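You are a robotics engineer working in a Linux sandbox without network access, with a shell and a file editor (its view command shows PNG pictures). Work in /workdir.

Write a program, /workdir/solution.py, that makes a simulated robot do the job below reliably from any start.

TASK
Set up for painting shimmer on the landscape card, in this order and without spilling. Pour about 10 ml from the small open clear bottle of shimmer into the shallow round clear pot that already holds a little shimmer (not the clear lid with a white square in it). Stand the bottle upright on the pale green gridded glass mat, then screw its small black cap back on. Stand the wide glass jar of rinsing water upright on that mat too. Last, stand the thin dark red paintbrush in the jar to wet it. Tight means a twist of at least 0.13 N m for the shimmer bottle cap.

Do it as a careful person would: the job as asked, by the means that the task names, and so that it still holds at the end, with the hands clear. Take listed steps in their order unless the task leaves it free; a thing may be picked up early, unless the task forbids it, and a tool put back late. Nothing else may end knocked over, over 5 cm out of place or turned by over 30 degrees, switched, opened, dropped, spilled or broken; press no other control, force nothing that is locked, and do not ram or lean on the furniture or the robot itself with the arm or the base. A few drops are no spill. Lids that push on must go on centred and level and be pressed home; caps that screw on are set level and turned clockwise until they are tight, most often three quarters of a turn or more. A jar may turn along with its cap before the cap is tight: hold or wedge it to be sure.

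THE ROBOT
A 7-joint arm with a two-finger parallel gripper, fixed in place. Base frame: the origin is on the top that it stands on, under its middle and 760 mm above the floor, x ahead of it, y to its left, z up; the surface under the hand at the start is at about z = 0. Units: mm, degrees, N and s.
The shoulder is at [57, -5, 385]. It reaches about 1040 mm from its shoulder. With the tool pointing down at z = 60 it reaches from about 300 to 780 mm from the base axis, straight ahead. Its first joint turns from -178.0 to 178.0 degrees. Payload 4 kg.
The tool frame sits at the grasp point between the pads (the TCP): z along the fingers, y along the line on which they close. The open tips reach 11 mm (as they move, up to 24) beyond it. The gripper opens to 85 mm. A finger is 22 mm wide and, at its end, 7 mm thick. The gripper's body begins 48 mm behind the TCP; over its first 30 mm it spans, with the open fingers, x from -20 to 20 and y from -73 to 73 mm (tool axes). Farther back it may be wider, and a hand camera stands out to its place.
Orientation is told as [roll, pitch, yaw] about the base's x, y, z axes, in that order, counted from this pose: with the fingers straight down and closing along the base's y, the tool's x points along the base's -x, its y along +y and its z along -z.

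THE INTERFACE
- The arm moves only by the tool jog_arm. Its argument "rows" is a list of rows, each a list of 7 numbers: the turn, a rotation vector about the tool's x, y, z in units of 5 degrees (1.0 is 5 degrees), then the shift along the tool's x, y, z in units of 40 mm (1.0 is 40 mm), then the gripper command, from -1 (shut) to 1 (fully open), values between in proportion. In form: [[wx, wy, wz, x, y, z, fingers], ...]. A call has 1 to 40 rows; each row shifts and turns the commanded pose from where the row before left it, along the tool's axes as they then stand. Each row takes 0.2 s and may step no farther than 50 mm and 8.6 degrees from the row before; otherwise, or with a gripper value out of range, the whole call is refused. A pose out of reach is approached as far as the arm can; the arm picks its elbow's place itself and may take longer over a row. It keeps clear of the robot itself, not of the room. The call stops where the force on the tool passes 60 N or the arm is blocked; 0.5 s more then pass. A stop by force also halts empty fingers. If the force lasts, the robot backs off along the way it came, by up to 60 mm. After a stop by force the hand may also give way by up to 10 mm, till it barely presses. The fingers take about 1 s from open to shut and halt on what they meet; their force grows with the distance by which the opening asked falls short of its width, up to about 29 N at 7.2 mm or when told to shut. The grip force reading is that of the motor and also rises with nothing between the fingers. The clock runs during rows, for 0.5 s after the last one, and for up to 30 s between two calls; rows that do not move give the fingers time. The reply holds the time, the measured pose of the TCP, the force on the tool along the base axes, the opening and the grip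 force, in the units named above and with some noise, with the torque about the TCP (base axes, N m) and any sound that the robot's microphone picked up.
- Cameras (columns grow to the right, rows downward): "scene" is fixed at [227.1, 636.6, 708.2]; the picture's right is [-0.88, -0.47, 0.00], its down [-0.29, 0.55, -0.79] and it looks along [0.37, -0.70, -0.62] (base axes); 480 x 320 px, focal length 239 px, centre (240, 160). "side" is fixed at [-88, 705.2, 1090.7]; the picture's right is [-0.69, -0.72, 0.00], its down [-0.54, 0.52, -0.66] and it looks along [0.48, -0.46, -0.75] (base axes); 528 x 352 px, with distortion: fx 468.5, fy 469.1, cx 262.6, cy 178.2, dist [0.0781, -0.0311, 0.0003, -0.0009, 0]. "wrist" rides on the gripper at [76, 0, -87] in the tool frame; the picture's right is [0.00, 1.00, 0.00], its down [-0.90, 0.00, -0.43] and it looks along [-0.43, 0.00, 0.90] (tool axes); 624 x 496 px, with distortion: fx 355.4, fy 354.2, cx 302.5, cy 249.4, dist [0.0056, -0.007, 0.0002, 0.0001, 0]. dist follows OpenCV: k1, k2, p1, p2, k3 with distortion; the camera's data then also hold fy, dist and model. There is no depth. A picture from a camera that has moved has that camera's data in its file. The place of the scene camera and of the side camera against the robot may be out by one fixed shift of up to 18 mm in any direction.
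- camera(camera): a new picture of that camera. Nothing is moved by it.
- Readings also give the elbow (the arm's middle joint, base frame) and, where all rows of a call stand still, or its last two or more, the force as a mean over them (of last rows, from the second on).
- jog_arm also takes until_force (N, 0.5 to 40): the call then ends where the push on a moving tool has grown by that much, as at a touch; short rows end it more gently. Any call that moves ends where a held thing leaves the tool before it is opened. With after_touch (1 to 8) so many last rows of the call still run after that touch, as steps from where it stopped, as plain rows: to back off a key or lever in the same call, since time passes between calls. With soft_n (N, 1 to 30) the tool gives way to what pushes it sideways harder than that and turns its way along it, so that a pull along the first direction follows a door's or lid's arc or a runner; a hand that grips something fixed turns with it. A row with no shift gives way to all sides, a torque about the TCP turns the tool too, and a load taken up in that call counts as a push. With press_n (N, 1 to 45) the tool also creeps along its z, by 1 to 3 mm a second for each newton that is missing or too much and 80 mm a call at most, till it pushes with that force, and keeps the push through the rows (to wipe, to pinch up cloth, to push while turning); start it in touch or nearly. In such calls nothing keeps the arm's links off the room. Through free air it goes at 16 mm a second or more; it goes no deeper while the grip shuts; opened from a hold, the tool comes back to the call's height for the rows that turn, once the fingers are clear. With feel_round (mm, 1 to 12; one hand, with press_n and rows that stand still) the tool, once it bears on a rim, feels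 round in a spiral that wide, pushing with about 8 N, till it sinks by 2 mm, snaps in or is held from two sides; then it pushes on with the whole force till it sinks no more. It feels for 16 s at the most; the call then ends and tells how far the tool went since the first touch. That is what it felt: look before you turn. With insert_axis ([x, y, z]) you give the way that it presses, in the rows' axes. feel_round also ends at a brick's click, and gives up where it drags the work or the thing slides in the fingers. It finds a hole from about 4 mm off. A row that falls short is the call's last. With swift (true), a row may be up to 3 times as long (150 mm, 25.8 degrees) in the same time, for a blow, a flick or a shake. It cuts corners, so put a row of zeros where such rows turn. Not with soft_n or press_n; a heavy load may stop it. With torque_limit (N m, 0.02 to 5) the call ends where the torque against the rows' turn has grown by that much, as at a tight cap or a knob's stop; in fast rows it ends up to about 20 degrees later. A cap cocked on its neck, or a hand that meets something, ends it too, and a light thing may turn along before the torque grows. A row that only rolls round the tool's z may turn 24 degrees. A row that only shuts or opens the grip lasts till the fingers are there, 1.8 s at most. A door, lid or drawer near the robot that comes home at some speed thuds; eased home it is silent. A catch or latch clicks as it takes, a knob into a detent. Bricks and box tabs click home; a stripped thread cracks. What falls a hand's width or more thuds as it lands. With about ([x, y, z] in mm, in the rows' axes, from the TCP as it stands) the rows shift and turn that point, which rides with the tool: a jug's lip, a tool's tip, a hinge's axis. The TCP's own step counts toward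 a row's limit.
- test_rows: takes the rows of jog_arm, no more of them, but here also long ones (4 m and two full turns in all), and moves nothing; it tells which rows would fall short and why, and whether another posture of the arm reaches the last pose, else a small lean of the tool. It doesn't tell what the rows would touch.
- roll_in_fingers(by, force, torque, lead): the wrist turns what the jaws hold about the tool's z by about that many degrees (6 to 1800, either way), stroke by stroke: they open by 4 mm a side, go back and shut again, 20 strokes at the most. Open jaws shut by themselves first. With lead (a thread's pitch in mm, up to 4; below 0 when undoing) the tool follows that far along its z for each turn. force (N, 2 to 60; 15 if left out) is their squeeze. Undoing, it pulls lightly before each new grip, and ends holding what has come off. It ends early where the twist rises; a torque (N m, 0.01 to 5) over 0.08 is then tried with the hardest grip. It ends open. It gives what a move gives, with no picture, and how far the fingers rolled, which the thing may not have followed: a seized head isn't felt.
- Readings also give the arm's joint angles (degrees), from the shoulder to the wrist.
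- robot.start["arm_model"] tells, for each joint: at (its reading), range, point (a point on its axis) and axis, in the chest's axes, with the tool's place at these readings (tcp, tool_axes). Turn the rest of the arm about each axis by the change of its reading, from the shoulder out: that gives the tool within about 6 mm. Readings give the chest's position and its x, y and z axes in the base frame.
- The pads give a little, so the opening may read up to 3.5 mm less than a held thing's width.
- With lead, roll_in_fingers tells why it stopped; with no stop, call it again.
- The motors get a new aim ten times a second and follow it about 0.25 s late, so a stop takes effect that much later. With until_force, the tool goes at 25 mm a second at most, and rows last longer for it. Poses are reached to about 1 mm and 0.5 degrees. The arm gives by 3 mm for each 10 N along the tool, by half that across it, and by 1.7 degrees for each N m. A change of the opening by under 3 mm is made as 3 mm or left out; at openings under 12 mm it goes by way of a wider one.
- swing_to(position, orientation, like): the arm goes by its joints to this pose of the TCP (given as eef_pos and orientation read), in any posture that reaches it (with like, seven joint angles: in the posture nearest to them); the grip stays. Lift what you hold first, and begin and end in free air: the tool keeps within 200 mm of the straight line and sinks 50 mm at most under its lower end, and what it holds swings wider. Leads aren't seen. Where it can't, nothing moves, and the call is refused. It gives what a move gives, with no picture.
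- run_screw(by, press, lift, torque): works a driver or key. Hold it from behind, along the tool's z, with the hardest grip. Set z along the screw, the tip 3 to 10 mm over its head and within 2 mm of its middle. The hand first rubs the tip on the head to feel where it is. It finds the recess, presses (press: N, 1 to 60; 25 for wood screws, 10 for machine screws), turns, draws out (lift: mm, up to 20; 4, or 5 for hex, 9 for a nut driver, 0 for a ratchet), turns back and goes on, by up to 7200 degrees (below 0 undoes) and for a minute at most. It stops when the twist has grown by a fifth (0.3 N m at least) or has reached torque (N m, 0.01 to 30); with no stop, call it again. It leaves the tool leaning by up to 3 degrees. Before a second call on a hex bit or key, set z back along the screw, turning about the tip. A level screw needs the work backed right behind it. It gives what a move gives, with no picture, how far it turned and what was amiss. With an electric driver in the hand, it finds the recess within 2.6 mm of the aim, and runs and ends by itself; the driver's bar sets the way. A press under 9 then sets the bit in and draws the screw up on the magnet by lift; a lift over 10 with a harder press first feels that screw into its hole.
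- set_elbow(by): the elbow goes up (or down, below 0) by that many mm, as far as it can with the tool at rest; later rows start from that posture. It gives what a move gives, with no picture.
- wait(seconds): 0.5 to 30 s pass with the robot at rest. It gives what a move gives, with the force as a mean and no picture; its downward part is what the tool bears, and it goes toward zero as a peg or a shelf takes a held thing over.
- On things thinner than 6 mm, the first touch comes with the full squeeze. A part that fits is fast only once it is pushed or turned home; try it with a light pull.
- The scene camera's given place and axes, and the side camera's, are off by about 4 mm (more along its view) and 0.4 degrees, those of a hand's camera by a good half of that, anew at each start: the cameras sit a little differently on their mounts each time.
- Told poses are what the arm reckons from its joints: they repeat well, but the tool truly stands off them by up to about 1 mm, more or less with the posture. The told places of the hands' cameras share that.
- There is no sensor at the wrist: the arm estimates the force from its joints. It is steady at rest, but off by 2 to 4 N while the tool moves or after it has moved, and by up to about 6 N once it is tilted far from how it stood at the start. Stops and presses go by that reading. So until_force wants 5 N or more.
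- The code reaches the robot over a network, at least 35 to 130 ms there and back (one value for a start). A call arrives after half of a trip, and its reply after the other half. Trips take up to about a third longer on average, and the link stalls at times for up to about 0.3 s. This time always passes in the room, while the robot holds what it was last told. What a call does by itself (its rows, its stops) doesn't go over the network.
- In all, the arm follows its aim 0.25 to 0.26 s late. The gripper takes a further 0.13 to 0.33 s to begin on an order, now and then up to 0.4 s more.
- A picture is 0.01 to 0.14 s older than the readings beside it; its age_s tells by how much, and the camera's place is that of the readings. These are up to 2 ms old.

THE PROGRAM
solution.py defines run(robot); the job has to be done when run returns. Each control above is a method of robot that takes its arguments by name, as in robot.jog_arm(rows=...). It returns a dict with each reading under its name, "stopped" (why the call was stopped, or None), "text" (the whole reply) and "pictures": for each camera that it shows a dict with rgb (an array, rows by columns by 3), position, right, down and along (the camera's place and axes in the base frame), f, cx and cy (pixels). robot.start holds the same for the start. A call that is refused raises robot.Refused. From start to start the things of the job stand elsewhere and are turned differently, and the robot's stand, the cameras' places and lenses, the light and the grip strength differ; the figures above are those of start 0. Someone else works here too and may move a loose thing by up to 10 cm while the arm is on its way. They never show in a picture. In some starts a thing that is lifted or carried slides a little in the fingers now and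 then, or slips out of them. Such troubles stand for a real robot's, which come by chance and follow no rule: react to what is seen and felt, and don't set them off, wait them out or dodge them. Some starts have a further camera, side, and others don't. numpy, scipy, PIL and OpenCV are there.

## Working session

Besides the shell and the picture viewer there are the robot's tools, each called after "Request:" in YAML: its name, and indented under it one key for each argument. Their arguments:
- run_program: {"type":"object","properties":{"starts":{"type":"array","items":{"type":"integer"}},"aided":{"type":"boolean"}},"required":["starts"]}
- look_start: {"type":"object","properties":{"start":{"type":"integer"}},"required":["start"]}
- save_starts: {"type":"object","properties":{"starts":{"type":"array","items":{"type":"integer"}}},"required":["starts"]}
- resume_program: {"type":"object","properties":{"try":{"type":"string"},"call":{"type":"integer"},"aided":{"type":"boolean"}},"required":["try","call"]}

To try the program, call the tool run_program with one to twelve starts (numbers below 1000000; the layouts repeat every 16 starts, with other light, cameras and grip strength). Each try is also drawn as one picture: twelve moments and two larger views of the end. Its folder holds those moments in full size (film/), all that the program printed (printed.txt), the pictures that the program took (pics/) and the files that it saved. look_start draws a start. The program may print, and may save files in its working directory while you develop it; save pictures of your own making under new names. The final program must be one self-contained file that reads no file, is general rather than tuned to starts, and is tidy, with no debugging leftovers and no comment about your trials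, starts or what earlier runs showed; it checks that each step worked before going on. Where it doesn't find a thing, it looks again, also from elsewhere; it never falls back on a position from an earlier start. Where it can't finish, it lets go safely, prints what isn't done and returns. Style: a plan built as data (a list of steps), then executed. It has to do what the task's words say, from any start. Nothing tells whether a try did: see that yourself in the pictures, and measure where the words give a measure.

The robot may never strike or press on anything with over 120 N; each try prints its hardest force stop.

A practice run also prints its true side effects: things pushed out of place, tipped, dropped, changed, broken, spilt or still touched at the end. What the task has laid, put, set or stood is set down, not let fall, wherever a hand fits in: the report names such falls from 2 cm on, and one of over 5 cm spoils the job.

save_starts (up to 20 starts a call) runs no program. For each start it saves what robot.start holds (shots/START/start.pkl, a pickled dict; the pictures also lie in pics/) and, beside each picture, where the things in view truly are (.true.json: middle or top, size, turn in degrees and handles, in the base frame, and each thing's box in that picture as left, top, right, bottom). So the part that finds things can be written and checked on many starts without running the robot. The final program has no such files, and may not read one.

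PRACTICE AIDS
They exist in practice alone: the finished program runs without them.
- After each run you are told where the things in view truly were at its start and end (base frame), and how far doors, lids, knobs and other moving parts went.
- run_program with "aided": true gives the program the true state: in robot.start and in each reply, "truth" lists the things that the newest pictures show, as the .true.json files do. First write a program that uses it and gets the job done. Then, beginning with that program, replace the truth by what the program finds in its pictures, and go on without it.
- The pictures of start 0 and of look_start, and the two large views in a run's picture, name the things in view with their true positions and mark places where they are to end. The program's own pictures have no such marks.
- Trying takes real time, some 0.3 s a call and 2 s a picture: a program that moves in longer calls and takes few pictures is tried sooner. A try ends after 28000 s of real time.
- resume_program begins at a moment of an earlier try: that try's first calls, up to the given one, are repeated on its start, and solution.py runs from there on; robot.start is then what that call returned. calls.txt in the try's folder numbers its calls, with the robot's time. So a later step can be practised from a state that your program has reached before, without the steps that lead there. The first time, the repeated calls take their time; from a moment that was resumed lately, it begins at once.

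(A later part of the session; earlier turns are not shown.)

```bash
cd /workdir && cat src/g_steps.py
```

```text
# ---------------------------------------------------------------- the job

DOSE, HELD_BACK, SHORTFALL, SETTLING = 10.0, 1.5, 1.2, 3.0
LEVEL_PER_ML = 1000 / (np.pi * BORE ** 2)
CAP_BORE, CAP_SEAT, THREAD_SINK, CAP_GRIP = 9.7, 66.0, 3.0, 25.5
HOOK_TILT, HOOK_DEPTH = 22.0, 2.3
CAP_PRESS, GIVE = 45.0, 10.0


def tilt_for(level):
    """The tilt at which the bottle keeps back shimmer up to this level."""
    return float(np.interp(level, [8.0, 16.0, 22.5, 28.6, 33.3, 52.0], [98.5, 91.2, 86.8, 82.7, 79.5, 68.2]))


def pouring_pose(bottle, pot, heading, tilt):
    """The bottle tilted towards a heading, just clear of the pot: upright it is beside it, and then its lip comes over it."""
    pose = frame(pot.foot - np.interp(tilt, [0, 55], [78, 6]) * along(heading), turn(heading * UP) @ turn([0, tilt, 0]))
    pose = pose @ frame([-bottle.radius_at(bottle.height), 0, -bottle.height])
    shell = placed(pose, bottle.shell())
    beside = np.interp(tilt, [0, 55], [16, 4])
    under = pot.foot[2] + np.interp(apart(shell, pot.foot) - pot.radius, [8, 20], [pot.height, beside])
    return shifted(pose, (np.max(under - shell[:, 2]) + 11) * UP)


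def hooked(rim, tilt, side, z):
    """The cap over the bottle's rim, tipped about one edge of its mouth; `side` and `z` shift that edge."""
    return rim @ frame([0, CAP_BORE + side, z], turn([-tilt, 0, 0])) @ frame([0, -CAP_BORE, 0])


def brush_pose(brush, jar, heading, lean, tip):
    """The brush with its bristles at `tip` (ahead, up) from the jar's foot, leaning towards the heading."""
    pose = frame(jar.foot + tip[0] * along(heading) + tip[1] * UP, turn(heading * UP) @ turn([0, lean - 90, 0]))
    return pose @ frame([brush.length / 2, 0, 0])


class Job(Bench):
    """The steps of the task, and the checks that tell whether each is done."""

    def __init__(self, robot):
        super().__init__(robot)
        self.level = self.level_wanted = self.level_aimed = None
        self.poured = self.cap_seated = self.cap_tight = False
        self.regrips = 0

    def surveyed(self):
        return self.pilot.desk is not None

    def on_mat(self, thing):
        self.find(thing)
        return self.desk.mat.inside(thing.foot) > thing.radius

    # The shimmer

    def dose_poured(self):
        """Reads the level in the bottle, and tells whether it has gone down by the dose since it was first read.

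        Nothing can be poured back, so the first pour aims short; each next one aims lower by most of what is missing.
        """
        self.find(self.bottle)
        self.level = liquid_level(self.bottle.shots, self.bottle.foot)
        if self.level is None:
            self.level = liquid_level(self.close_views(self.bottle, (200, 290)), self.bottle.foot)
        if self.level is None:
            raise Trouble("the level of the shimmer cannot be seen")
        if self.level_wanted is None:
            self.level_wanted = self.level - DOSE * LEVEL_PER_ML
            self.level_aimed = self.level_wanted + HELD_BACK * LEVEL_PER_ML
        if self.poured:
            self.level_aimed -= 0.85 * min(self.level - self.level_wanted, 3.5)
            self.poured = False
        self.note("level", self.level, "poured", DOSE - (self.level - self.level_wanted) / LEVEL_PER_ML)
        return self.level - self.level_wanted < SHORTFALL * LEVEL_PER_ML

    def pours(self):
        outward, last = heading_of(self.pot.foot - self.desk.base), tilt_for(self.level_aimed) + 3
        for heading in sorted(outward + np.arange(-150, 151, 30), key=lambda h: abs(wrap(h - self.bottle.heading))):
            yield [pouring_pose(self.bottle, self.pot, heading, tilt) for tilt in (0, 30, 55, 70, last)]

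    def take_bottle(self, goals):
        self.reach_for(self.bottle, functools.partial(side_grips, height=25, leans=(55, 45, 63), short=5), 65, goals)
        self.shut_on(self.bottle)

    def pour(self):
        """Tilts the bottle to where it keeps back just what is to stay in it, lets it run, and stands it down again."""
        bottle, pot, arm = self.bottle, self.pot, self.arm
        self.find(pot)
        self.take_bottle(self.pours)
        shots = [self.shoot()]
        heading = heading_of(self.bring(self.pours, pot)[0][:3, 0])

        def tilt_to(last, swivel):
            now = np.degrees(np.arccos(min(1.0, (arm.pose @ self.grasp)[2, 2])))
            tilts = np.linspace(now, last, int(abs(last - now) / swivel) + 2)[1:]
            arm.move(*(self.tool_for(pouring_pose(bottle, pot, heading, tilt)) for tilt in tilts))
            self.check_hold()

        def check_grip():
            shots.append(self.shoot())
            if neck_moved(*shots[-2:], self.grasp) > 0.04 + 0.02 * self.regrips:
                self.regrips += 1
                raise Setback("the bottle has slid in the fingers")
            self.note("neck", DEBUG[-1])

        check_grip()
        brim, last = tilt_for(self.level) - 4, tilt_for(self.level_aimed)
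        try:
            for tilts, swivel in ((np.linspace(0, brim, 7), 3.5), (np.linspace(brim, last, 4), 0.6)):
                for tilt in tilts[1:]:
                    tilt_to(tilt, swivel)
                    check_grip()
            self.note("tilt", tilt_for(self.level_aimed), np.degrees(np.arccos((arm.pose @ self.grasp)[2, 2])))
            arm.wait(SETTLING)
            self.poured = True
        finally:
            if self.holding:
                tilt_to(0.0, 3.5)
        self.check_hold()
        bottle.heading = heading
        self.set_down(self.stands(bottle, pot.foot))

    def bottle_on_mat(self):
        return self.on_mat(self.bottle)

    def stand_bottle(self):
        self.take_bottle(lambda: self.stands(self.bottle, self.bottle.foot))
        self.set_down(self.stands(self.bottle, self.bottle.foot))

    # The cap

    def cap_places(self):
        for swing in (0, 60, -60, 120, -120, 180):
            rim = frame(self.bottle.foot + self.bottle.height * UP, turn((self.cap.heading + swing) * UP))
            yield [rim @ frame([-28, 0, 16]), hooked(rim, 0, 0, 16), hooked(rim, HOOK_TILT, 0, 16)]

    def seat_cap(self):
        """Lowers the cap over the neck. If it lands on the rim, hooks one side of it over the neck and levels it there."""
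        bottle, cap, arm = self.bottle, self.cap, self.arm
        self.find(bottle)
        self.reach_for(cap, cap_grips, 50, self.cap_places)
        self.shut_on(cap)
        level = self.bring(self.cap_places, bottle)[0][:3, :3]
        bottle.shots = None

        def tool(ahead, *hook):
            return self.tool_for(hooked(frame(bottle.foot + bottle.height * UP, level) @ frame([ahead, 0, 0]), *hook))

        try:
            arm.move(tool(0, 0, 0, 14), step=6)
            arm.feel(tool(0, 0, 0, 0), 22, 1.5)
            for ahead in (0, 2.2, -2.2, 0, 4, -4, None):
                if self.cap_went_over():
                    cap.foot, self.held, self.cap_seated = (arm.pose @ self.grasp)[:3, 3], None, True
                    return arm.grip(45)
                if ahead is None:
                    raise Setback("the cap did not go over the neck")
                arm.jog(route(arm.aim, [raised(arm.aim, tool(ahead, 0, 0, 7)[2, 3]), tool(ahead, HOOK_TILT, 3, 3)], 6, 4))
                hook = [tool(ahead, tilt, side, -HOOK_DEPTH) for tilt, side in ((HOOK_TILT, 3), (HOOK_TILT, -2), (0, -2))]
                arm.jog(route(arm.aim, hook, 1.5, 3))
                arm.feel(tool(ahead / 2, 0, 0, 0), 22, 1.5)
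        except Setback:
            arm.jog(route(arm.aim, [shifted(arm.aim, 24 * UP)], 6))
            raise

    def cap_went_over(self):
        """Whether the held cap rests over the neck rather than on the rim; corrects the grasp to suit.

        The cap may have slid in the fingers, upwards most easily, so the height felt is weighed against its picture.
        """
        self.check_hold()
        shot, felt, guesses = self.shoot(), self.arm.pose @ self.grasp, []
        for height in (CAP_SEAT, self.bottle.height):
            rise = self.bottle.foot[2] + height - felt[2, 3]
            slide = cap_slide(shot, shifted(felt, rise * UP))
            guesses.append((np.hypot(slide / 1.5, max(rise / 5, -rise / 1.5)), height, slide, rise))
        self.note("cap", (felt[:3, 3] - self.bottle.foot).round(1), np.round(guesses, 1).tolist())
        _, height, slide, rise = min(guesses)
        self.grasp = self.grasp @ frame([slide, 0, rise])
        return height == CAP_SEAT

    def screw_cap(self):
        """Runs the cap down its thread, while bearing on the bottle so that it stays still, and then tightens it."""
        bottle, cap, arm = self.bottle, self.cap, self.arm
        bottle.shots, self.opening = None, 45.0
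        for strokes in (2, 1):
            arm.grip(45)
            height = bottle.foot[2] + CAP_SEAT + CAP_GRIP
            arm.move(hand_pose(at_height(cap.foot, height), heading_of(arm.aim[:3, 0])), step=15)
            arm.wind_up()
            shot, heading = self.shoot(), heading_of(arm.aim[:3, 0])
            self.note("cap off", cap_slide(shot, frame(cap.foot, turn(heading * UP))))
            cap.foot = cap.foot + np.clip(cap_slide(shot, frame(cap.foot, turn(heading * UP))), -3, 3) * along(heading)
            arm.move(hand_pose(at_height(cap.foot, arm.aim[2, 3]), heading))
            arm.grip(0)
            if not -3.5 < arm.gap - 2 * cap.radius < 1:
                raise Setback("the cap does not sit level on the bottle")
            for _ in range(strokes):
                arm.press(12, 150)
            arm.ease()
            cap.foot = at_height(arm.pose[:3, 3], bottle.foot[2] + CAP_SEAT - THREAD_SINK)
        arm.grip(45)
        arm.move(shifted(arm.aim, 22 * UP), step=10)
        arm.wind_up()
        tight = self.tighten_cap()
        self.let_go()
        if not tight:
            raise Setback("the cap is not tight yet")
        bottle.foot, cap.foot = at_height(cap.foot, bottle.foot[2]), None
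        bottle.height, self.cap_tight = CAP_SEAT - THREAD_SINK + cap.height, True

    def tighten_cap(self):
        """Twists the cap's top under the fingertips, pressing so hard that the mat holds the bottle until it is tight.

        Tells whether it came to that: the cap is down, and the bottle gives way to the twist.
        """
        arm, turned, top = self.arm, 0.0, self.cap.foot[2] + self.cap.height + fingertip(0)
        arm.grip(0)
        touched = arm.feel(shifted(arm.aim, (top - arm.aim[2, 3]) * UP), 9)
        self.note("cap top", arm.pose[2, 3] - self.bottle.foot[2], arm.gap)
        if touched and abs(arm.pose[2, 3] - top) < 2.2:
            arm.press(20)
            arm.press(CAP_PRESS)
            arm.press(CAP_PRESS, 40, 4)
            shots = [self.shoot()]
            while turned < GIVE and len(shots) < 4:
                arm.press(CAP_PRESS, 40, 4)
                shots.append(self.shoot())
                turned += label_turn(*shots[-2:], at_height(arm.pose[:3, 3], self.bottle.foot[2]))
                self.note("turned", turned, arm.gap)
            arm.press(20)
            arm.ease()
        arm.jog(route(arm.aim, [backed(arm.aim, 10)], 5))
        return turned >= GIVE

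    def cap_on_neck(self):
        return self.cap_seated

    def bottle_closed(self):
        if self.cap_tight and not self.on_mat(self.bottle):
            raise Trouble("the bottle has left the mat")
        return self.cap_tight

    # The jar and the brush

    def jar_on_mat(self):
        return self.on_mat(self.jar)

    def stand_jar(self):
        jar = self.jar
        grips = functools.partial(side_grips, height=53, leans=(35, 20, -20, 48, -35, 60))
        self.reach_for(jar, grips, 85, lambda: self.stands(jar, jar.foot))
        self.shut_on(jar)
        self.set_down(self.stands(jar, jar.foot))

    def dip(self, heading):
        """Level short of the jar, upright over it, down into it, and leaning on its rim."""
        return [brush_pose(self.brush, self.jar, heading, lean, tip)
                for lean, tip in ((90, (-178, 96)), (14, (-8, 104)), (14, (-8, 30)), (27, (-8, 7)))]

    def dips(self):
        outward = heading_of(self.jar.foot - self.desk.base)
        return [self.dip(outward + swing) for swing in (0, 30, -30, 60, -60, 90, -90, 120, -120)]

    def wet_brush(self):
        brush, jar, arm = self.brush, self.jar, self.arm
        self.find(brush)
        self.handle.foot = None
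        self.find(jar)
        self.reach_for(brush, brush_grips, 22, self.dips)
        arm.feel(shifted(arm.aim, -3 * UP), 4)
        arm.jog(2 * [shifted(arm.pose, -1.2 * UP)])
        self.shut_on(brush)
        _, upright, lowered, leaning = map(self.tool_for, self.dip(heading_of(self.bring(self.dips, jar)[0][:3, 0])))
        arm.move(upright, step=12, swivel=5)
        self.check_hold()
        try:
            arm.move(lowered, step=10)
            arm.move(leaning, step=4, swivel=2)
        except Setback:
            arm.jog(route(arm.aim, [lowered, upright], 10, 4))
            raise
        arm.grip(22)
        self.opening, self.handle.foot = 30.0, jar.foot
        self.let_go()

    def brush_in_jar(self):
        """Looks for the handle over the jar's rim, from farther off than usual so as to keep clear of it."""
        if self.handle.foot is None:
            return False
        shots = self.close_views(self.jar, (330, 400))
        return self.spot(self.jar, shots, self.jar.foot, 30) and leans_in_jar(shots, self.desk, self.jar.foot)

    def note(self, *a):
        pass


ATTEMPTS = 7

PLAN = [
    ("look over the desk", Job.survey, Job.surveyed),
    ("pour about 10 ml of shimmer into the pot", Job.pour, Job.dose_poured),
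    ("stand the bottle on the mat", Job.stand_bottle, Job.bottle_on_mat),
    ("set the cap on the bottle", Job.seat_cap, Job.cap_on_neck),
    ("screw the cap tight", Job.screw_cap, Job.bottle_closed),
    ("stand the jar on the mat", Job.stand_jar, Job.jar_on_mat),
    ("stand the brush in the jar", Job.wet_brush, Job.brush_in_jar),
]


def perform(job, action, done):
    """Carries out a step until its check passes, freeing the hand after each setback."""
    for attempt in range(ATTEMPTS + 1):
        try:
            if done(job):
                return
            if attempt < ATTEMPTS:
                action(job)
        except Setback as setback:
            print(f"Setback: {setback}.")
            with contextlib.suppress(Setback):
                job.recover()
    raise Trouble(f"it did not work in {ATTEMPTS} attempts")


def run(robot):
    job = Job(robot)
    for number, (name, action, done) in enumerate(PLAN):
        try:
            perform(job, action, done)
        except Exception as trouble:
                job.recover()
            print(f"Could not {name}: {trouble}.")
            print("Not done:", "; ".join(step[0] for step in PLAN[number:]))
            return
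        print(f"Done: {name}.")
```

```bash
cd /workdir && for d in runs/054_start*; do echo "== $d: $(grep -E 'NOTE (level|tilt)' $d/log.txt | sed 's/  NOTE //' | tr '\n' '|')"; done; echo; for d in runs/054_start*; do echo "== $d: $(grep -E 'NOTE neck' $d/log.txt | sed 's/  NOTE neck//' | tr '\n' '|' | cut -c1-700)"; done
```

```text
== runs/054_start11010: level 43.0 poured 0.0|tilt 79.17 79.1|level 31.35 poured 10.83|
== runs/054_start112: level 45.63 poured 0.0|tilt 77.58 77.8|level 37.16 poured 7.87|level 37.2 poured 7.83|tilt 78.75 78.6|level 34.86 poured 10.01|
== runs/054_start160011: level 41.08 poured 0.0|tilt 80.43 80.4|level 32.21 poured 8.25|tilt 81.52 81.6|level 31.65 poured 8.77|tilt 82.29 82.1|level 28.67 poured 11.54|
== runs/054_start19014: level 36.08 poured 0.0|tilt 83.82 84.1|level 25.96 poured 9.41|
== runs/054_start200102: level 37.58 poured 0.0|tilt 82.81 82.6|level 29.67 poured 7.35|tilt 84.44 84.2|level 27.12 poured 9.72|
== runs/054_start200119: level 35.98 poured 0.0|tilt 83.89 84.0|level 26.99 poured 8.35|tilt 84.9 84.6|level 26.97 poured 8.37|tilt 85.9 85.9|level 25.4 poured 9.83|
== runs/054_start200170: level 39.75 poured 0.0|tilt 81.34 81.1|level 31.33 poured 7.82|tilt 82.69 82.9|level 27.49 poured 11.39|
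== runs/054_start2012: level 33.63 poured 0.0|tilt 85.47 85.3|level 25.2 poured 7.83|tilt 86.8 86.6|level 24.76 poured 8.24|tilt 87.89 87.8|level 22.17 poured 10.64|
== runs/054_start5039: level 34.62 poured 0.0|tilt 84.8 84.7|level 25.48 poured 8.49|tilt 85.73 85.5|level 22.76 poured 11.03|
== runs/054_start7008: level 39.25 poured 0.0|tilt 81.67 81.6|level 29.58 poured 8.99|

== runs/054_start11010:  (array([0., 0., 0.]), np.float32(0.6047286), np.float32(0.43129477))| (array([-0.5,  0. ,  0. ]), np.float32(0.6911595), np.float32(0.53333056))| (array([0., 0., 0.]), np.float32(0.6537912), np.float32(0.49874032))| (array([0., 0., 0.]), np.float32(0.81241), np.float32(0.49075118))| (array([ 2.,  0., -2.]), np.float32(0.57223517), np.float32(0.605379))| (array([0., 0., 0.]), np.float32(0.7574118), np.float32(0.43690866))| (array([0., 0., 0.]), np.float32(0.60149616), np.float32(0.32441214))| (array([0., 0., 0.]), np.float32(0.5929759), np.float32(0.2762104))| (array([0., 0., 0.]), np.float32(0.6103526), np.float32(0.29128078))| (array([0., 0., 0.]), np.float32(0.7468873), np.float32(0.38540
== runs/054_start112:  (array([0., 0., 0.]), np.float32(0.6373934), np.float32(0.4883574))| (array([0., 0., 0.]), np.float32(0.7906663), np.float32(0.50610787))| (array([0., 0., 0.]), np.float32(0.7782487), np.float32(0.48696586))| (array([0., 0., 0.]), np.float32(0.7114697), np.float32(0.45131898))| (array([-0.5,  0. ,  1. ]), np.float32(0.60923016), np.float32(0.4636252))| (array([0., 0., 0.]), np.float32(0.67665565), np.float32(0.4832187))| (array([0., 0., 0.]), np.float32(0.64738786), np.float32(0.4360486))| (array([0., 0., 0.]), np.float32(0.7329399), np.float32(0.4099217))| (array([0., 0., 0.]), np.float32(0.7551296), np.float32(0.39291835))| (array([0., 0., 0.]), np.float32(0.66225237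), np.float32(0.355340
== runs/054_start160011:  (array([0., 0., 0.]), np.float32(0.55879647), np.float32(0.4296465))| (array([0., 0., 0.]), np.float32(0.8491507), np.float32(0.5005072))| (array([0., 0., 0.]), np.float32(0.808388), np.float32(0.49726272))| (array([0., 0., 0.]), np.float32(0.81615824), np.float32(0.51661664))| (array([-0.5,  0. ,  1. ]), np.float32(0.35747463), np.float32(0.32854366))| (array([0., 0., 0.]), np.float32(0.70543677), np.float32(0.52431345))| (array([0., 0., 0.]), np.float32(0.6152073), np.float32(0.3851771))| (array([0., 0., 0.]), np.float32(0.6692574), np.float32(0.45204854))| (array([0., 0., 0.]), np.float32(0.43677548), np.float32(0.37629783))| (array([0., 0., 0.]), np.float32(0.44059047), np.float32(0.288
== runs/054_start19014:  (array([ 0.,  0., -1.]), np.float32(0.5852507), np.float32(0.49928957))| (array([0., 0., 0.]), np.float32(0.7675438), np.float32(0.5493652))| (array([0., 0., 0.]), np.float32(0.8724948), np.float32(0.477528))| (array([0., 0., 0.]), np.float32(0.8212111), np.float32(0.52432835))| (array([0., 0., 0.]), np.float32(0.8420916), np.float32(0.49543062))| (array([0., 0., 0.]), np.float32(0.4877938), np.float32(0.3394959))| (array([0., 0., 0.]), np.float32(0.5777889), np.float32(0.3119965))| (array([0., 0., 0.]), np.float32(0.6061814), np.float32(0.38189974))| (array([ 0.5,  0. , -1. ]), np.float32(0.49078268), np.float32(0.39896384))| (array([ 0.5,  0. , -1. ]), np.float32(0.47224888), np.float32(0
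== runs/054_start200102:  (array([0., 0., 0.]), np.float32(0.5796806), np.float32(0.42957154))| (array([0., 0., 0.]), np.float32(0.7448303), np.float32(0.47372887))| (array([0., 0., 0.]), np.float32(0.6883736), np.float32(0.47825897))| (array([0., 0., 0.]), np.float32(0.7198521), np.float32(0.4884377))| (array([0., 0., 0.]), np.float32(0.42562553), np.float32(0.2856757))| (array([0., 0., 0.]), np.float32(0.47125742), np.float32(0.29465005))| (array([0., 0., 0.]), np.float32(0.45177308), np.float32(0.31125283))| (array([0., 0., 0.]), np.float32(0.5172179), np.float32(0.2721976))| (array([0., 0., 0.]), np.float32(0.47274658), np.float32(0.3321991))| (array([ 2.5,  0. , -5. ]), np.float32(0.39461058), np.float32(0.4323
== runs/054_start200119:  (array([0., 0., 0.]), np.float32(0.64167607), np.float32(0.43262446))| (array([0., 0., 0.]), np.float32(0.82124066), np.float32(0.54729664))| (array([0., 0., 0.]), np.float32(0.8349), np.float32(0.5287373))| (array([0., 0., 0.]), np.float32(0.74631536), np.float32(0.46103802))| (array([0., 0., 0.]), np.float32(0.43862003), np.float32(0.36990285))| (array([0., 0., 0.]), np.float32(0.52283514), np.float32(0.3303716))| (array([ 0.5,  0. , -1. ]), np.float32(0.36503285), np.float32(0.24190123))| (array([0., 0., 0.]), np.float32(0.53123087), np.float32(0.36945882))| (array([0., 0., 0.]), np.float32(0.5249488), np.float32(0.33430013))| (array([ 2.,  0., -4.]), np.float32(0.38488546), np.float32(0
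== runs/054_start200170:  (array([0., 0., 0.]), np.float32(0.6674516), np.float32(0.5188209))| (array([0., 0., 0.]), np.float32(0.7956969), np.float32(0.5995585))| (array([0., 0., 0.]), np.float32(0.87386787), np.float32(0.5945906))| (array([0., 0., 0.]), np.float32(0.6998074), np.float32(0.52956593))| (array([0., 0., 0.]), np.float32(0.7079388), np.float32(0.5124992))| (array([0., 0., 0.]), np.float32(0.7419467), np.float32(0.5430273))| (array([0., 0., 0.]), np.float32(0.6736818), np.float32(0.46507004))| (array([0., 0., 0.]), np.float32(0.73312354), np.float32(0.47253796))| (array([0., 0., 0.]), np.float32(0.61608934), np.float32(0.44683754))| (array([0., 0., 0.]), np.float32(0.66884524), np.float32(0.45260906))| 
== runs/054_start2012:  (array([0., 0., 0.]), np.float32(0.5639397), np.float32(0.3823364))| (array([0., 0., 0.]), np.float32(0.78885925), np.float32(0.42833787))| (array([0., 0., 0.]), np.float32(0.84809035), np.float32(0.4423567))| (array([0., 0., 0.]), np.float32(0.69556206), np.float32(0.4324718))| (array([0.5, 0. , 0. ]), np.float32(0.6507329), np.float32(0.4112824))| (array([0., 0., 0.]), np.float32(0.73361444), np.float32(0.45012215))| (array([0., 0., 0.]), np.float32(0.687196), np.float32(0.40209273))| (array([0., 0., 0.]), np.float32(0.6402485), np.float32(0.4404674))| (array([0., 0., 0.]), np.float32(0.6979927), np.float32(0.39074445))| (array([0., 0., 0.]), np.float32(0.7690698), np.float32(0.36750185))
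== runs/054_start5039:  (array([-1.,  0.,  0.]), np.float32(0.34684336), np.float32(0.26662272))| (array([0., 0., 2.]), np.float32(0.32327968), np.float32(0.30737048))| (array([0., 0., 0.]), np.float32(0.57955074), np.float32(0.38017842))| (array([0., 0., 0.]), np.float32(0.6862802), np.float32(0.44504452))| (array([0., 0., 0.]), np.float32(0.5931378), np.float32(0.403962))| (array([0., 0., 0.]), np.float32(0.64318544), np.float32(0.4425862))| (array([0., 0., 0.]), np.float32(0.65978765), np.float32(0.4866804))| (array([0., 0., 0.]), np.float32(0.69983894), np.float32(0.3925521))| (array([0., 0., 0.]), np.float32(0.7499669), np.float32(0.457707))| (array([0., 0., 0.]), np.float32(0.70070773), np.float32(0.42880124
== runs/054_start7008:  (array([ 0.,  0., -1.]), np.float32(0.4888449), np.float32(0.3894565))| (array([0., 0., 0.]), np.float32(0.7358854), np.float32(0.4900524))| (array([0., 0., 0.]), np.float32(0.67607075), np.float32(0.43204853))| (array([0., 0., 0.]), np.float32(0.6838007), np.float32(0.40969655))| (array([0., 0., 0.]), np.float32(0.6559215), np.float32(0.4432091))| (array([0., 0., 0.]), np.float32(0.7092235), np.float32(0.45784843))| (array([0., 0., 0.]), np.float32(0.61571044), np.float32(0.37825024))| (array([0., 0., 0.]), np.float32(0.70177656), np.float32(0.37520188))| (array([0., 0., 0.]), np.float32(0.5881218), np.float32(0.3573428))| (array([0., 0., 0.]), np.float32(0.64678895), np.float32(0.31656796
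```

```bash
cd /workdir && cat src/e_spot.py
```

```text
# ---------------------------------------------------------------- telling the things in pictures
#
# The desk and the mat are both green, and the things of the job are not. An edge of a round thing is
# (radius, height, from, to, sign): an arc on either hand, in degrees from the side that faces the camera
# (90 is the outline's flank), across which the picture gets greener outwards (sign 1) or inwards (-1).


def flanks(radius, low, high):
    return [(radius, z, 88, 88, 1) for z in np.arange(low, high, 2.5)]


@dataclass
class Looks:
    """How a round thing shows in pictures; `least` is the weakest match that counts as a find.

    `face` is the inner radius, outer radius and height of a ring whose tone is the desk's plus `tone`, give or take `spread`.
    """
    edges: tuple
    face: tuple
    tone: tuple
    spread: tuple
    least: float


BOTTLE = Looks(((18.3, 0, 0, 85, 1), (18.6, 42, 95, 130, 1), *flanks(18.8, 2, 45)),
               (0, 10, 24), (0.9, -0.15, -0.03), (0.7, 0.06, 0.09), 0.62)
CAP = Looks(((13.2, 13, 90, 180, 1), (13.0, 4, 0, 90, 1)), (0, 8, 14), (-0.25, -0.16, -0.07), (0.5, 0.07, 0.08), 0.55)
POT = Looks(((33.0, 3, 0, 90, 1), (31.6, 16, 90, 180, 1)), (24, 31, 10), (0.7, -0.12, 0.02), (0.5, 0.035, 0.04), 0.45)
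JAR = Looks(((32.8, 72, 90, 180, 1), (33.6, 66, 0, 90, 1), (29.3, 71, 0, 180, -1), (34.7, 2, 0, 85, 1)),
            (0, 20, 35), (0.35, -0.09, -0.02), (1.5, 0.1, 0.1), 0.38)


def contour(edges, eye):
    """Points on the edges as seen from an eye in the thing's frame, and the directions in which they get greener.

    Points of the left and the right side alternate.
    """
    points, normals = [], []
    for radius, z, first, last, sign in edges:
        flank = np.degrees(np.arccos(min(1.0, radius / np.hypot(*eye[:2]))))
        first, last = np.interp([first, last], [0, 90, 180], [0, flank, 180])
        count = 1 + int(radius * np.radians(last - first) / 2.5)
        arc = first + (last - first) * (np.arange(count) + 0.5) / count
        outward = along(heading_of(eye) + np.outer(arc, [1, -1]).ravel())
        points.append(radius * outward + z * UP)
        normals.append(sign * outward)
    return np.concatenate(points), np.concatenate(normals)


def edge_steps(shot, edges, pose, shifts, width):
    """How clearly a picture shows each edge point (about 1 at best) for each shift of the pose, and which are in view."""
    points, normals = contour(edges, placed(np.linalg.inv(pose), shot.eye))
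    image = blurred(shot.tones, max(0.7, 0.5 * width * shot.focal[0] / np.linalg.norm(shot.eye - pose[:3, 3])))
    (inner, _), (outer, seen) = (shot.sample(placed(pose, points + side * width * normals) + shifts[:, None], image)
                                 for side in (-1, 1))
    brighter, greener, _ = np.moveaxis(outer - inner, 2, 0)
    on_mat = pose[2, 3] > MAT_TOP / 2
    step = greener / 0.04 + np.maximum(brighter, 0) / 0.25 if on_mat else greener / 0.07
    return seen * (np.tanh(step) + 0.25 * np.tanh(np.abs(brighter) / 0.3)), seen


def fit_edges(shots, edges, pose, axes, reach):
    """The pose, shifted along two axes by up to `reach`, that suits the pictures best; and how well both sides do."""
    shots = [shot for shot in shots if shot.sample(placed(pose, contour(edges, np.ones(3) * 99)[0])[None])[1].mean() > 0.2]
    if not shots:
        return pose, 0.0
    for half, cell, width in ((reach, 1.5, 1.6), (2.0, 0.25, 0.8)):
        shifts = lattice((0, 0), half, cell)[..., :2].reshape(-1, 2) @ axes
        steps, seen = (np.hstack(parts) for parts in zip(*(edge_steps(shot, edges, pose, shifts, width) for shot in shots)))
        pose = shifted(pose, shifts[(steps.sum(1) / (seen.sum(1) + 10)).argmax()])
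    total, count = 0.0, 0
    for shot in shots:
        steps, seen = (part.reshape(-1, 2) for part in edge_steps(shot, edges, pose, np.zeros((1, 3)), 1.6))
        total, count = total + steps[seen.all(1)].sum(0).min(), count + seen.all(1).sum()
    return pose, total / max(count, 0.5 * len(steps))


def arc_map(shots, edges, grid, cell):
    """How nearly the pictures show the arcs of a round thing that stands at each point of a grid."""
    total, weight = np.zeros((2, *grid.shape[:2]), np.float32)
    arcs = [edge for edge in edges if edge[3] > edge[2]]
    for shot, (radius, z, first, last, sign) in itertools.product(shots, arcs):
        green, seen = shot.sample(grid + z * UP, blurred(shot.tones[..., 1], 1.0))
        slope = sign * np.dstack(np.gradient(blurred(green, 0.8))[::-1])
        slope *= seen[..., None] / (np.linalg.norm(slope, axis=2, keepdims=True) + 0.012)
        facing = np.degrees(np.arccos(np.clip((unit(slope + 1e-9) * unit((shot.eye - grid)[..., :2] + 1e-9)).sum(2), -1, 1)))
        slope[(facing < first - 10) | (facing > last + 10)] = 0
        offsets = lattice((0, 0), radius + cell, cell)[..., :2] + 1e-9
        ring = np.maximum(1 - np.abs(np.linalg.norm(offsets, axis=2) - radius) / cell, 0)
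        total += sum(cv2.filter2D(slope[..., k], -1, ring * unit(offsets)[..., k]) for k in (0, 1))
        weight += cv2.filter2D(seen.astype(np.float32), -1, ring) * (last - first) / 180
    whole = sum(radius * (last - first) for radius, _, first, last, _ in arcs) * np.pi / 90 / cell
    return total / (weight + 0.5 * whole)


def tone_map(shots, looks, desk_tone, grid, cell):
    """How nearly the best picture shows the tone of a thing that stands at each point of a grid: 0 to 1."""
    inner, outer, z = looks.face
    radii = apart(lattice((0, 0), outer, cell), (0, 0))
    likeness, face = np.zeros(grid.shape[:2]), ((radii >= inner) & (radii <= outer)).astype(np.float32)
    for shot in shots:
        tones, seen = shot.sample(grid + z * UP, blurred(shot.tones, 1.0))
        count = cv2.filter2D(seen.astype(np.float32), -1, face)
        tones = cv2.filter2D(tones * seen[..., None], -1, face) / np.maximum(count, 1)[..., None]
        unlike = (((tones - desk_tone - looks.tone) / looks.spread) ** 2).sum(2)
        likeness = np.maximum(likeness, np.exp(-unlike / 2) * (count > face.sum() / 2))
    return likeness


def find_round(shots, looks, desk, around, reach):
    """The foot of a thing with these looks within reach of a point, or None."""
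    cell = 3.0
    grid = lattice(around, reach + 45, cell, MAT_TOP / 2)
    likeness = tone_map(shots, looks, desk.desk_tone, grid, cell)
    score = arc_map(shots, looks.edges, grid, cell) * likeness * (apart(grid, around) < reach)
    peaks = (score == ndimage.maximum_filter(score, 7)) & (score > 0.03)
    best, found = looks.least * np.interp(reach, [8, 30, 130], [0.7, 0.85, 1.0]), None
    for _, place, like in sorted(zip(-score[peaks], grid[peaks].tolist(), likeness[peaks]))[:6]:
        pose, match = fit_edges(shots, looks.edges, frame(at_height(place, desk.mat.floor(place))), np.eye(3)[:2], 6)
        DEBUG.append((match, like, pose[:3, 3]))
        if match * like > best:
            best, found = match * like, pose[:3, 3]
    return found


DEBUG = []
RED_LENGTH, RED_MIDDLE = 142.0, 18.0
BOTTLE_RADIUS, BOTTLE_HEIGHT, BORE, LABEL_LINE = 18.5, 74.0, 17.2, 40.5


def find_brush(shots, desk, around, reach, z):
    """The middle of the dark red brush, lying at this height, and its heading from the bristles; or None."""
    cell = max(0.6, reach / 350)
    grid = lattice(around, reach + 110, cell, z)
    total, count = np.zeros((*grid.shape[:2], 4), np.float32), np.zeros((*grid.shape[:2], 1), np.float32)
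    for shot in shots:
        tones, seen = shot.sample(grid)
        ridge = cv2.morphologyEx(blurred(tones[..., 1], 0.6 / cell), cv2.MORPH_BLACKHAT, disc(7 / cell))
        total += seen[..., None] * np.dstack([ridge, tones - desk.desk_tone])
        count += seen[..., None]
    ridge, _, green, yellow = np.moveaxis(total / np.maximum(count, 1), 2, 0)
    parts, _ = ndimage.label((ridge > 0.14) & (green < -0.25) & (yellow < 0.15), np.ones((3, 3)))
    for label, box in enumerate(ndimage.find_objects(parts), 1):
        inside = parts[box] == label
        if inside.sum() * cell ** 2 < 250:
            continue
        points, strength = grid[box][inside], ridge[box][inside]
        centre = np.average(points, 0, strength)
        axes = np.linalg.svd((points - centre) * strength[:, None], full_matrices=False)[2]
        run, across = ((points - centre) @ axes[:2].T).T
        middle = centre + (run.max() + run.min()) / 2 * axes[0]
        if abs(np.ptp(run) - RED_LENGTH) < 10 and across.std() < 2.6 and apart(middle, around) < reach + RED_MIDDLE:
            ends = [ferrule_contrast(shots, middle + side * np.ptp(run) / 2 * axes[0], side * axes[0]) for side in (-1, 1)]
            DEBUG.append((np.ptp(run), across.std(), *ends, centre))
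            handle = axes[0] * (1 if ends[0] > ends[1] else -1)
            return middle - RED_MIDDLE * handle, heading_of(handle)
    return None


def ferrule_contrast(shots, end, onward):
    """How clearly a grey ferrule and then dark bristles go on from an end of the red handle."""
    contrast = 0.0
    for first, last, tone, scale in ((3, 20, 1, 0.04), (25, 30, 0, 0.3)):
        line = end + np.arange(first, last, 0.5)[:, None] * onward
        strip = line + np.array([-4.5, -1.0, 0.0, 1.0, 4.5])[:, None, None] * np.cross(UP, onward)
        cuts = [tones[:, seen.all(0), tone] for tones, seen in (shot.sample(strip) for shot in shots)]
        dips = [np.minimum(cut[0], cut[4]) - cut[1:4].mean(0) for cut in cuts]
        contrast += np.tanh(np.median(np.concatenate([*dips, [0.0]])) / scale)
    return contrast


def liquid_level(shots, foot):
    """The height of the shimmer in the standing bottle, or None.

    It is read where the pale surface meets the far wall, against the dark line round the top of the label.
    """
    heights, total = np.arange(8.0, 52.0, 0.1), 0.0
    for shot in shots:
        def wall(radius, zs):
            ring = radius * along(heading_of(foot - shot.eye) + np.linspace(-60, 60, 40))
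            return shot.sample(foot + zs[:, None, None] * UP + ring, blurred(shot.tones, 0.7))[0]

        offsets = np.arange(-6.0, 6.0, 0.1)
        label = wall(-BOTTLE_RADIUS, LABEL_LINE + offsets)[..., 0]
        line = np.tanh((ndimage.grey_closing(label, (35, 1)) - label) / 0.25).mean(1) * np.exp(-offsets ** 2 / 18)
        tones = wall(BORE, heights + offsets[line.argmax()])
        tones[..., 0] = np.minimum(tones[..., 0], np.median(tones[:150, 10:30, 0]) + 0.15)
        brighter, greener, _ = np.moveaxis(20 * ndimage.gaussian_filter1d(tones, 8, 0, order=1), 2, 0)
        total += (np.tanh(np.maximum(-brighter, 0) / 0.25) + np.tanh(np.maximum(greener, 0) / 0.06) / 2).mean(1) / len(shots)
    peaks = (total == ndimage.maximum_filter1d(total, 41)) & (total > max(0.35, 0.7 * total.max()))
    if not peaks.any():
        return None
    near = np.abs(heights - heights[peaks][0]) < 2.5
    return np.average(heights, weights=near * np.maximum(total - 0.7 * total[peaks][0], 0))


def neck_moved(before, after, grasp):
    """How much better a shift of the held bottle's mouth against the hand explains two pictures than no shift does."""
    slides = np.stack(np.meshgrid(np.arange(-12.0, 12.1, 0.5), 0.0, np.arange(-28.0, 12.1)), -1).reshape(-1, 3)
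    mouth = np.arange(6.5, 12.0, 0.15)[:, None, None] * along(np.linspace(60, 300, 30)) + BOTTLE_HEIGHT * UP

    def edges(shot, slides):
        points = placed(shot.tool @ grasp, mouth.reshape(-1, 3) + slides[:, None])
        tones, _ = shot.sample(points, blurred(shot.tones[..., 0], 0.8))
        steps = np.tanh(np.abs(np.gradient(tones.reshape(len(slides), *mouth.shape[:2]), axis=1)) / 0.03)
        return unit((steps - steps.mean(1, keepdims=True)).reshape(len(slides), -1) + 1e-9)

    likeness = edges(after, slides) @ edges(before, np.zeros((1, 3)))[0]
    slight = (np.abs(slides) <= [1.5, 0.0, 2.0]).all(1)
    DEBUG.append((slides[likeness.argmax()], likeness[slight].max(), likeness[~slight].max()))
    return likeness[~slight].max() - likeness[slight].max()


def cap_slide(shot, pose):
    """By how much the held cap seems to lie beyond this pose along its x, going by its dark lower edge."""
    slides = np.arange(-9.0, 9.0, 0.1)
    points, normals = contour([(12.6, 0.8, 0, 60, 1)], placed(np.linalg.inv(pose), shot.eye))
    inner, outer = (shot.sample(placed(pose, points + slides[:, None, None] * [1, 0, 0] + side * normals),
                                blurred(shot.tones[..., 0], 1.0))[0] for side in (-0.4, 0.4))
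    return slides[np.minimum(outer - inner, 1.0).mean(1).argmax()]


def label_turn(before, after, foot):
    """By how many degrees the bottle's label has followed the camera clockwise between two pictures."""
    def strip(shot, offset):
        bearings = heading_of(shot.eye - foot) + offset + np.arange(-40.0, 41.0)
        tones = shot.sample(foot + np.arange(10.0, 42.0)[:, None, None] * UP + BOTTLE_RADIUS * along(bearings))[0][..., 0]
        tones = np.tanh((blurred(tones, 2) - blurred(tones, 8)) / 0.1)
        return unit((tones - tones.mean(1, keepdims=True)).ravel())

    swing = wrap(heading_of(before.eye - foot) - heading_of(after.eye - foot))
    return max(np.arange(-6.0, swing + 6), key=lambda t: strip(before, (t - swing) / 2) @ strip(after, (swing - t) / 2))


def leans_in_jar(shots, desk, foot):
    """Whether all pictures show the red handle leaning out over the rim of the jar at this foot."""
    headings, leans = map(np.ravel, np.meshgrid(np.arange(0.0, 360.0, 3.0), np.radians(np.arange(24.0, 46.0, 2.0))))
    ways = along(headings) * np.sin(leans)[:, None] + UP * np.cos(leans)[:, None]
    lines = (foot + 29 * along(headings) + 75 * UP)[:, None] + np.arange(0.0, 70.0, 2.0)[:, None] * ways[:, None]
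    red = [shot.sample(lines, cv2.erode(blurred(shot.tones[..., 1], 1.0), disc(3)))[0] < desk.desk_tone[1] - 0.3
           for shot in shots]
    DEBUG.append(np.mean(red, 2).min(0).max())
    return np.mean(red, 2).min(0).max() > 0.7
```

```bash
cd /workdir && python - <<'E'
import glob,re,numpy as np
for d in sorted(glob.glob('runs/054_start*')):
    out=[]
    held=None
    for l in open(d+'/log.txt'):
        if 'HELD shimmer' in l:
            m=re.search(r'\[(.*)\] (\S+) (\S+)',l); held=(np.array(m.group(1).split(),float),float(m.group(2))-float(m.group(3)),float(m.group(3)))
        if 'NOTE neck' in l:
            v=[float(x) for x in re.findall(r'-?\d+\.\d*',l.replace('float32',''))]
            mg=v[4]-v[3]
            if mg>-0.04: out.append((round(held[2]),v[0],v[2],round(v[3],2),round(mg,3),held[0].tolist(),round(held[1],1)))
    print(d); [print('   ',o) for o in out]
E
cat t_neck3.py | head -60
```

```text
runs/054_start11010
    (46, 2.0, -2.0, 0.57, 0.033, [-1.5, -0.3, -1.4], 2.5)
runs/054_start112
runs/054_start160011
    (47, -0.5, 1.0, 0.36, -0.029, [-0.2, 0.4, 1.0], -0.4)
runs/054_start19014
runs/054_start200102
    (83, 2.5, -5.0, 0.39, 0.038, [0.6, -0.6, 0.4], 0.4)
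    (0, 0.0, -3.0, 0.64, 0.005, [-1.8, 0.3, 3.1], -0.2)
runs/054_start200119
    (84, 2.0, -4.0, 0.38, 0.023, [0.2, -0.0, 1.0], 0.0)
runs/054_start200170
runs/054_start2012
runs/054_start5039
    (12, 0.0, 2.0, 0.32, -0.016, [-1.4, -0.1, -1.6], -0.2)
    (81, 2.0, -3.0, 0.55, 0.007, [-1.6, -0.5, -1.2], 0.2)
runs/054_start7008
from dev import *
np.set_printoptions(precision=1,suppress=True,linewidth=200)
D=pickle.load(open('tmp/neck.pkl','rb'))
slides = np.stack(np.meshgrid(np.arange(-8.0, 8.1, 0.25), 0.0, np.arange(-20.0, 8.1)), -1).reshape(-1, 3)
def ring(before,after,grasp,r0,r1,z,a0,a1):
    pts=np.arange(r0,r1,0.15)[:,None,None]*along(np.linspace(a0,a1,30))+z*UP
    def edges(shot,slides):
        points=placed(shot.tool@grasp,pts.reshape(-1,3)+slides[:,None])
        tones,_=shot.sample(points,blurred(shot.tones[...,0],0.8))
        steps=np.tanh(np.abs(np.gradient(tones.reshape(len(slides),*pts.shape[:2]),axis=1))/0.03)
        return unit((steps-steps.mean(1,keepdims=True)).reshape(len(slides),-1)+1e-9)
    lk=edges(after,slides)@edges(before,np.zeros((1,3)))[0]
    sl=(np.abs(slides)<=[0.75,0,2.0]).all(1)
    return lk,sl
out=[]
for d,n,k,ref,sh,grasp,true in D:
    row=[]
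    for R in((6.5,12,74,60,300),(15,21,48,110,250)):
        lk,sl=ring(ref,sh,grasp,*R); row.append((slides[lk.argmax()][[0,2]],lk[sl].max(),lk[~sl].max()))
    out.append(row)
    lean=np.degrees(np.arccos(-grasp[2,2]))
    if any(b>a-0.01 for _,a,b in row) or np.linalg.norm(true[:3])>2.5: print(d,n,k,round(lean),true,*[f'{s} {a:.2f} {b:.2f} |' for s,a,b in row])
for k in (1,2):
    print(k,[np.percentile([o[j][1] for o,x in zip(out,D) if x[2]==k],[5,25,50]).round(2).tolist() for j in (0,1)])
```

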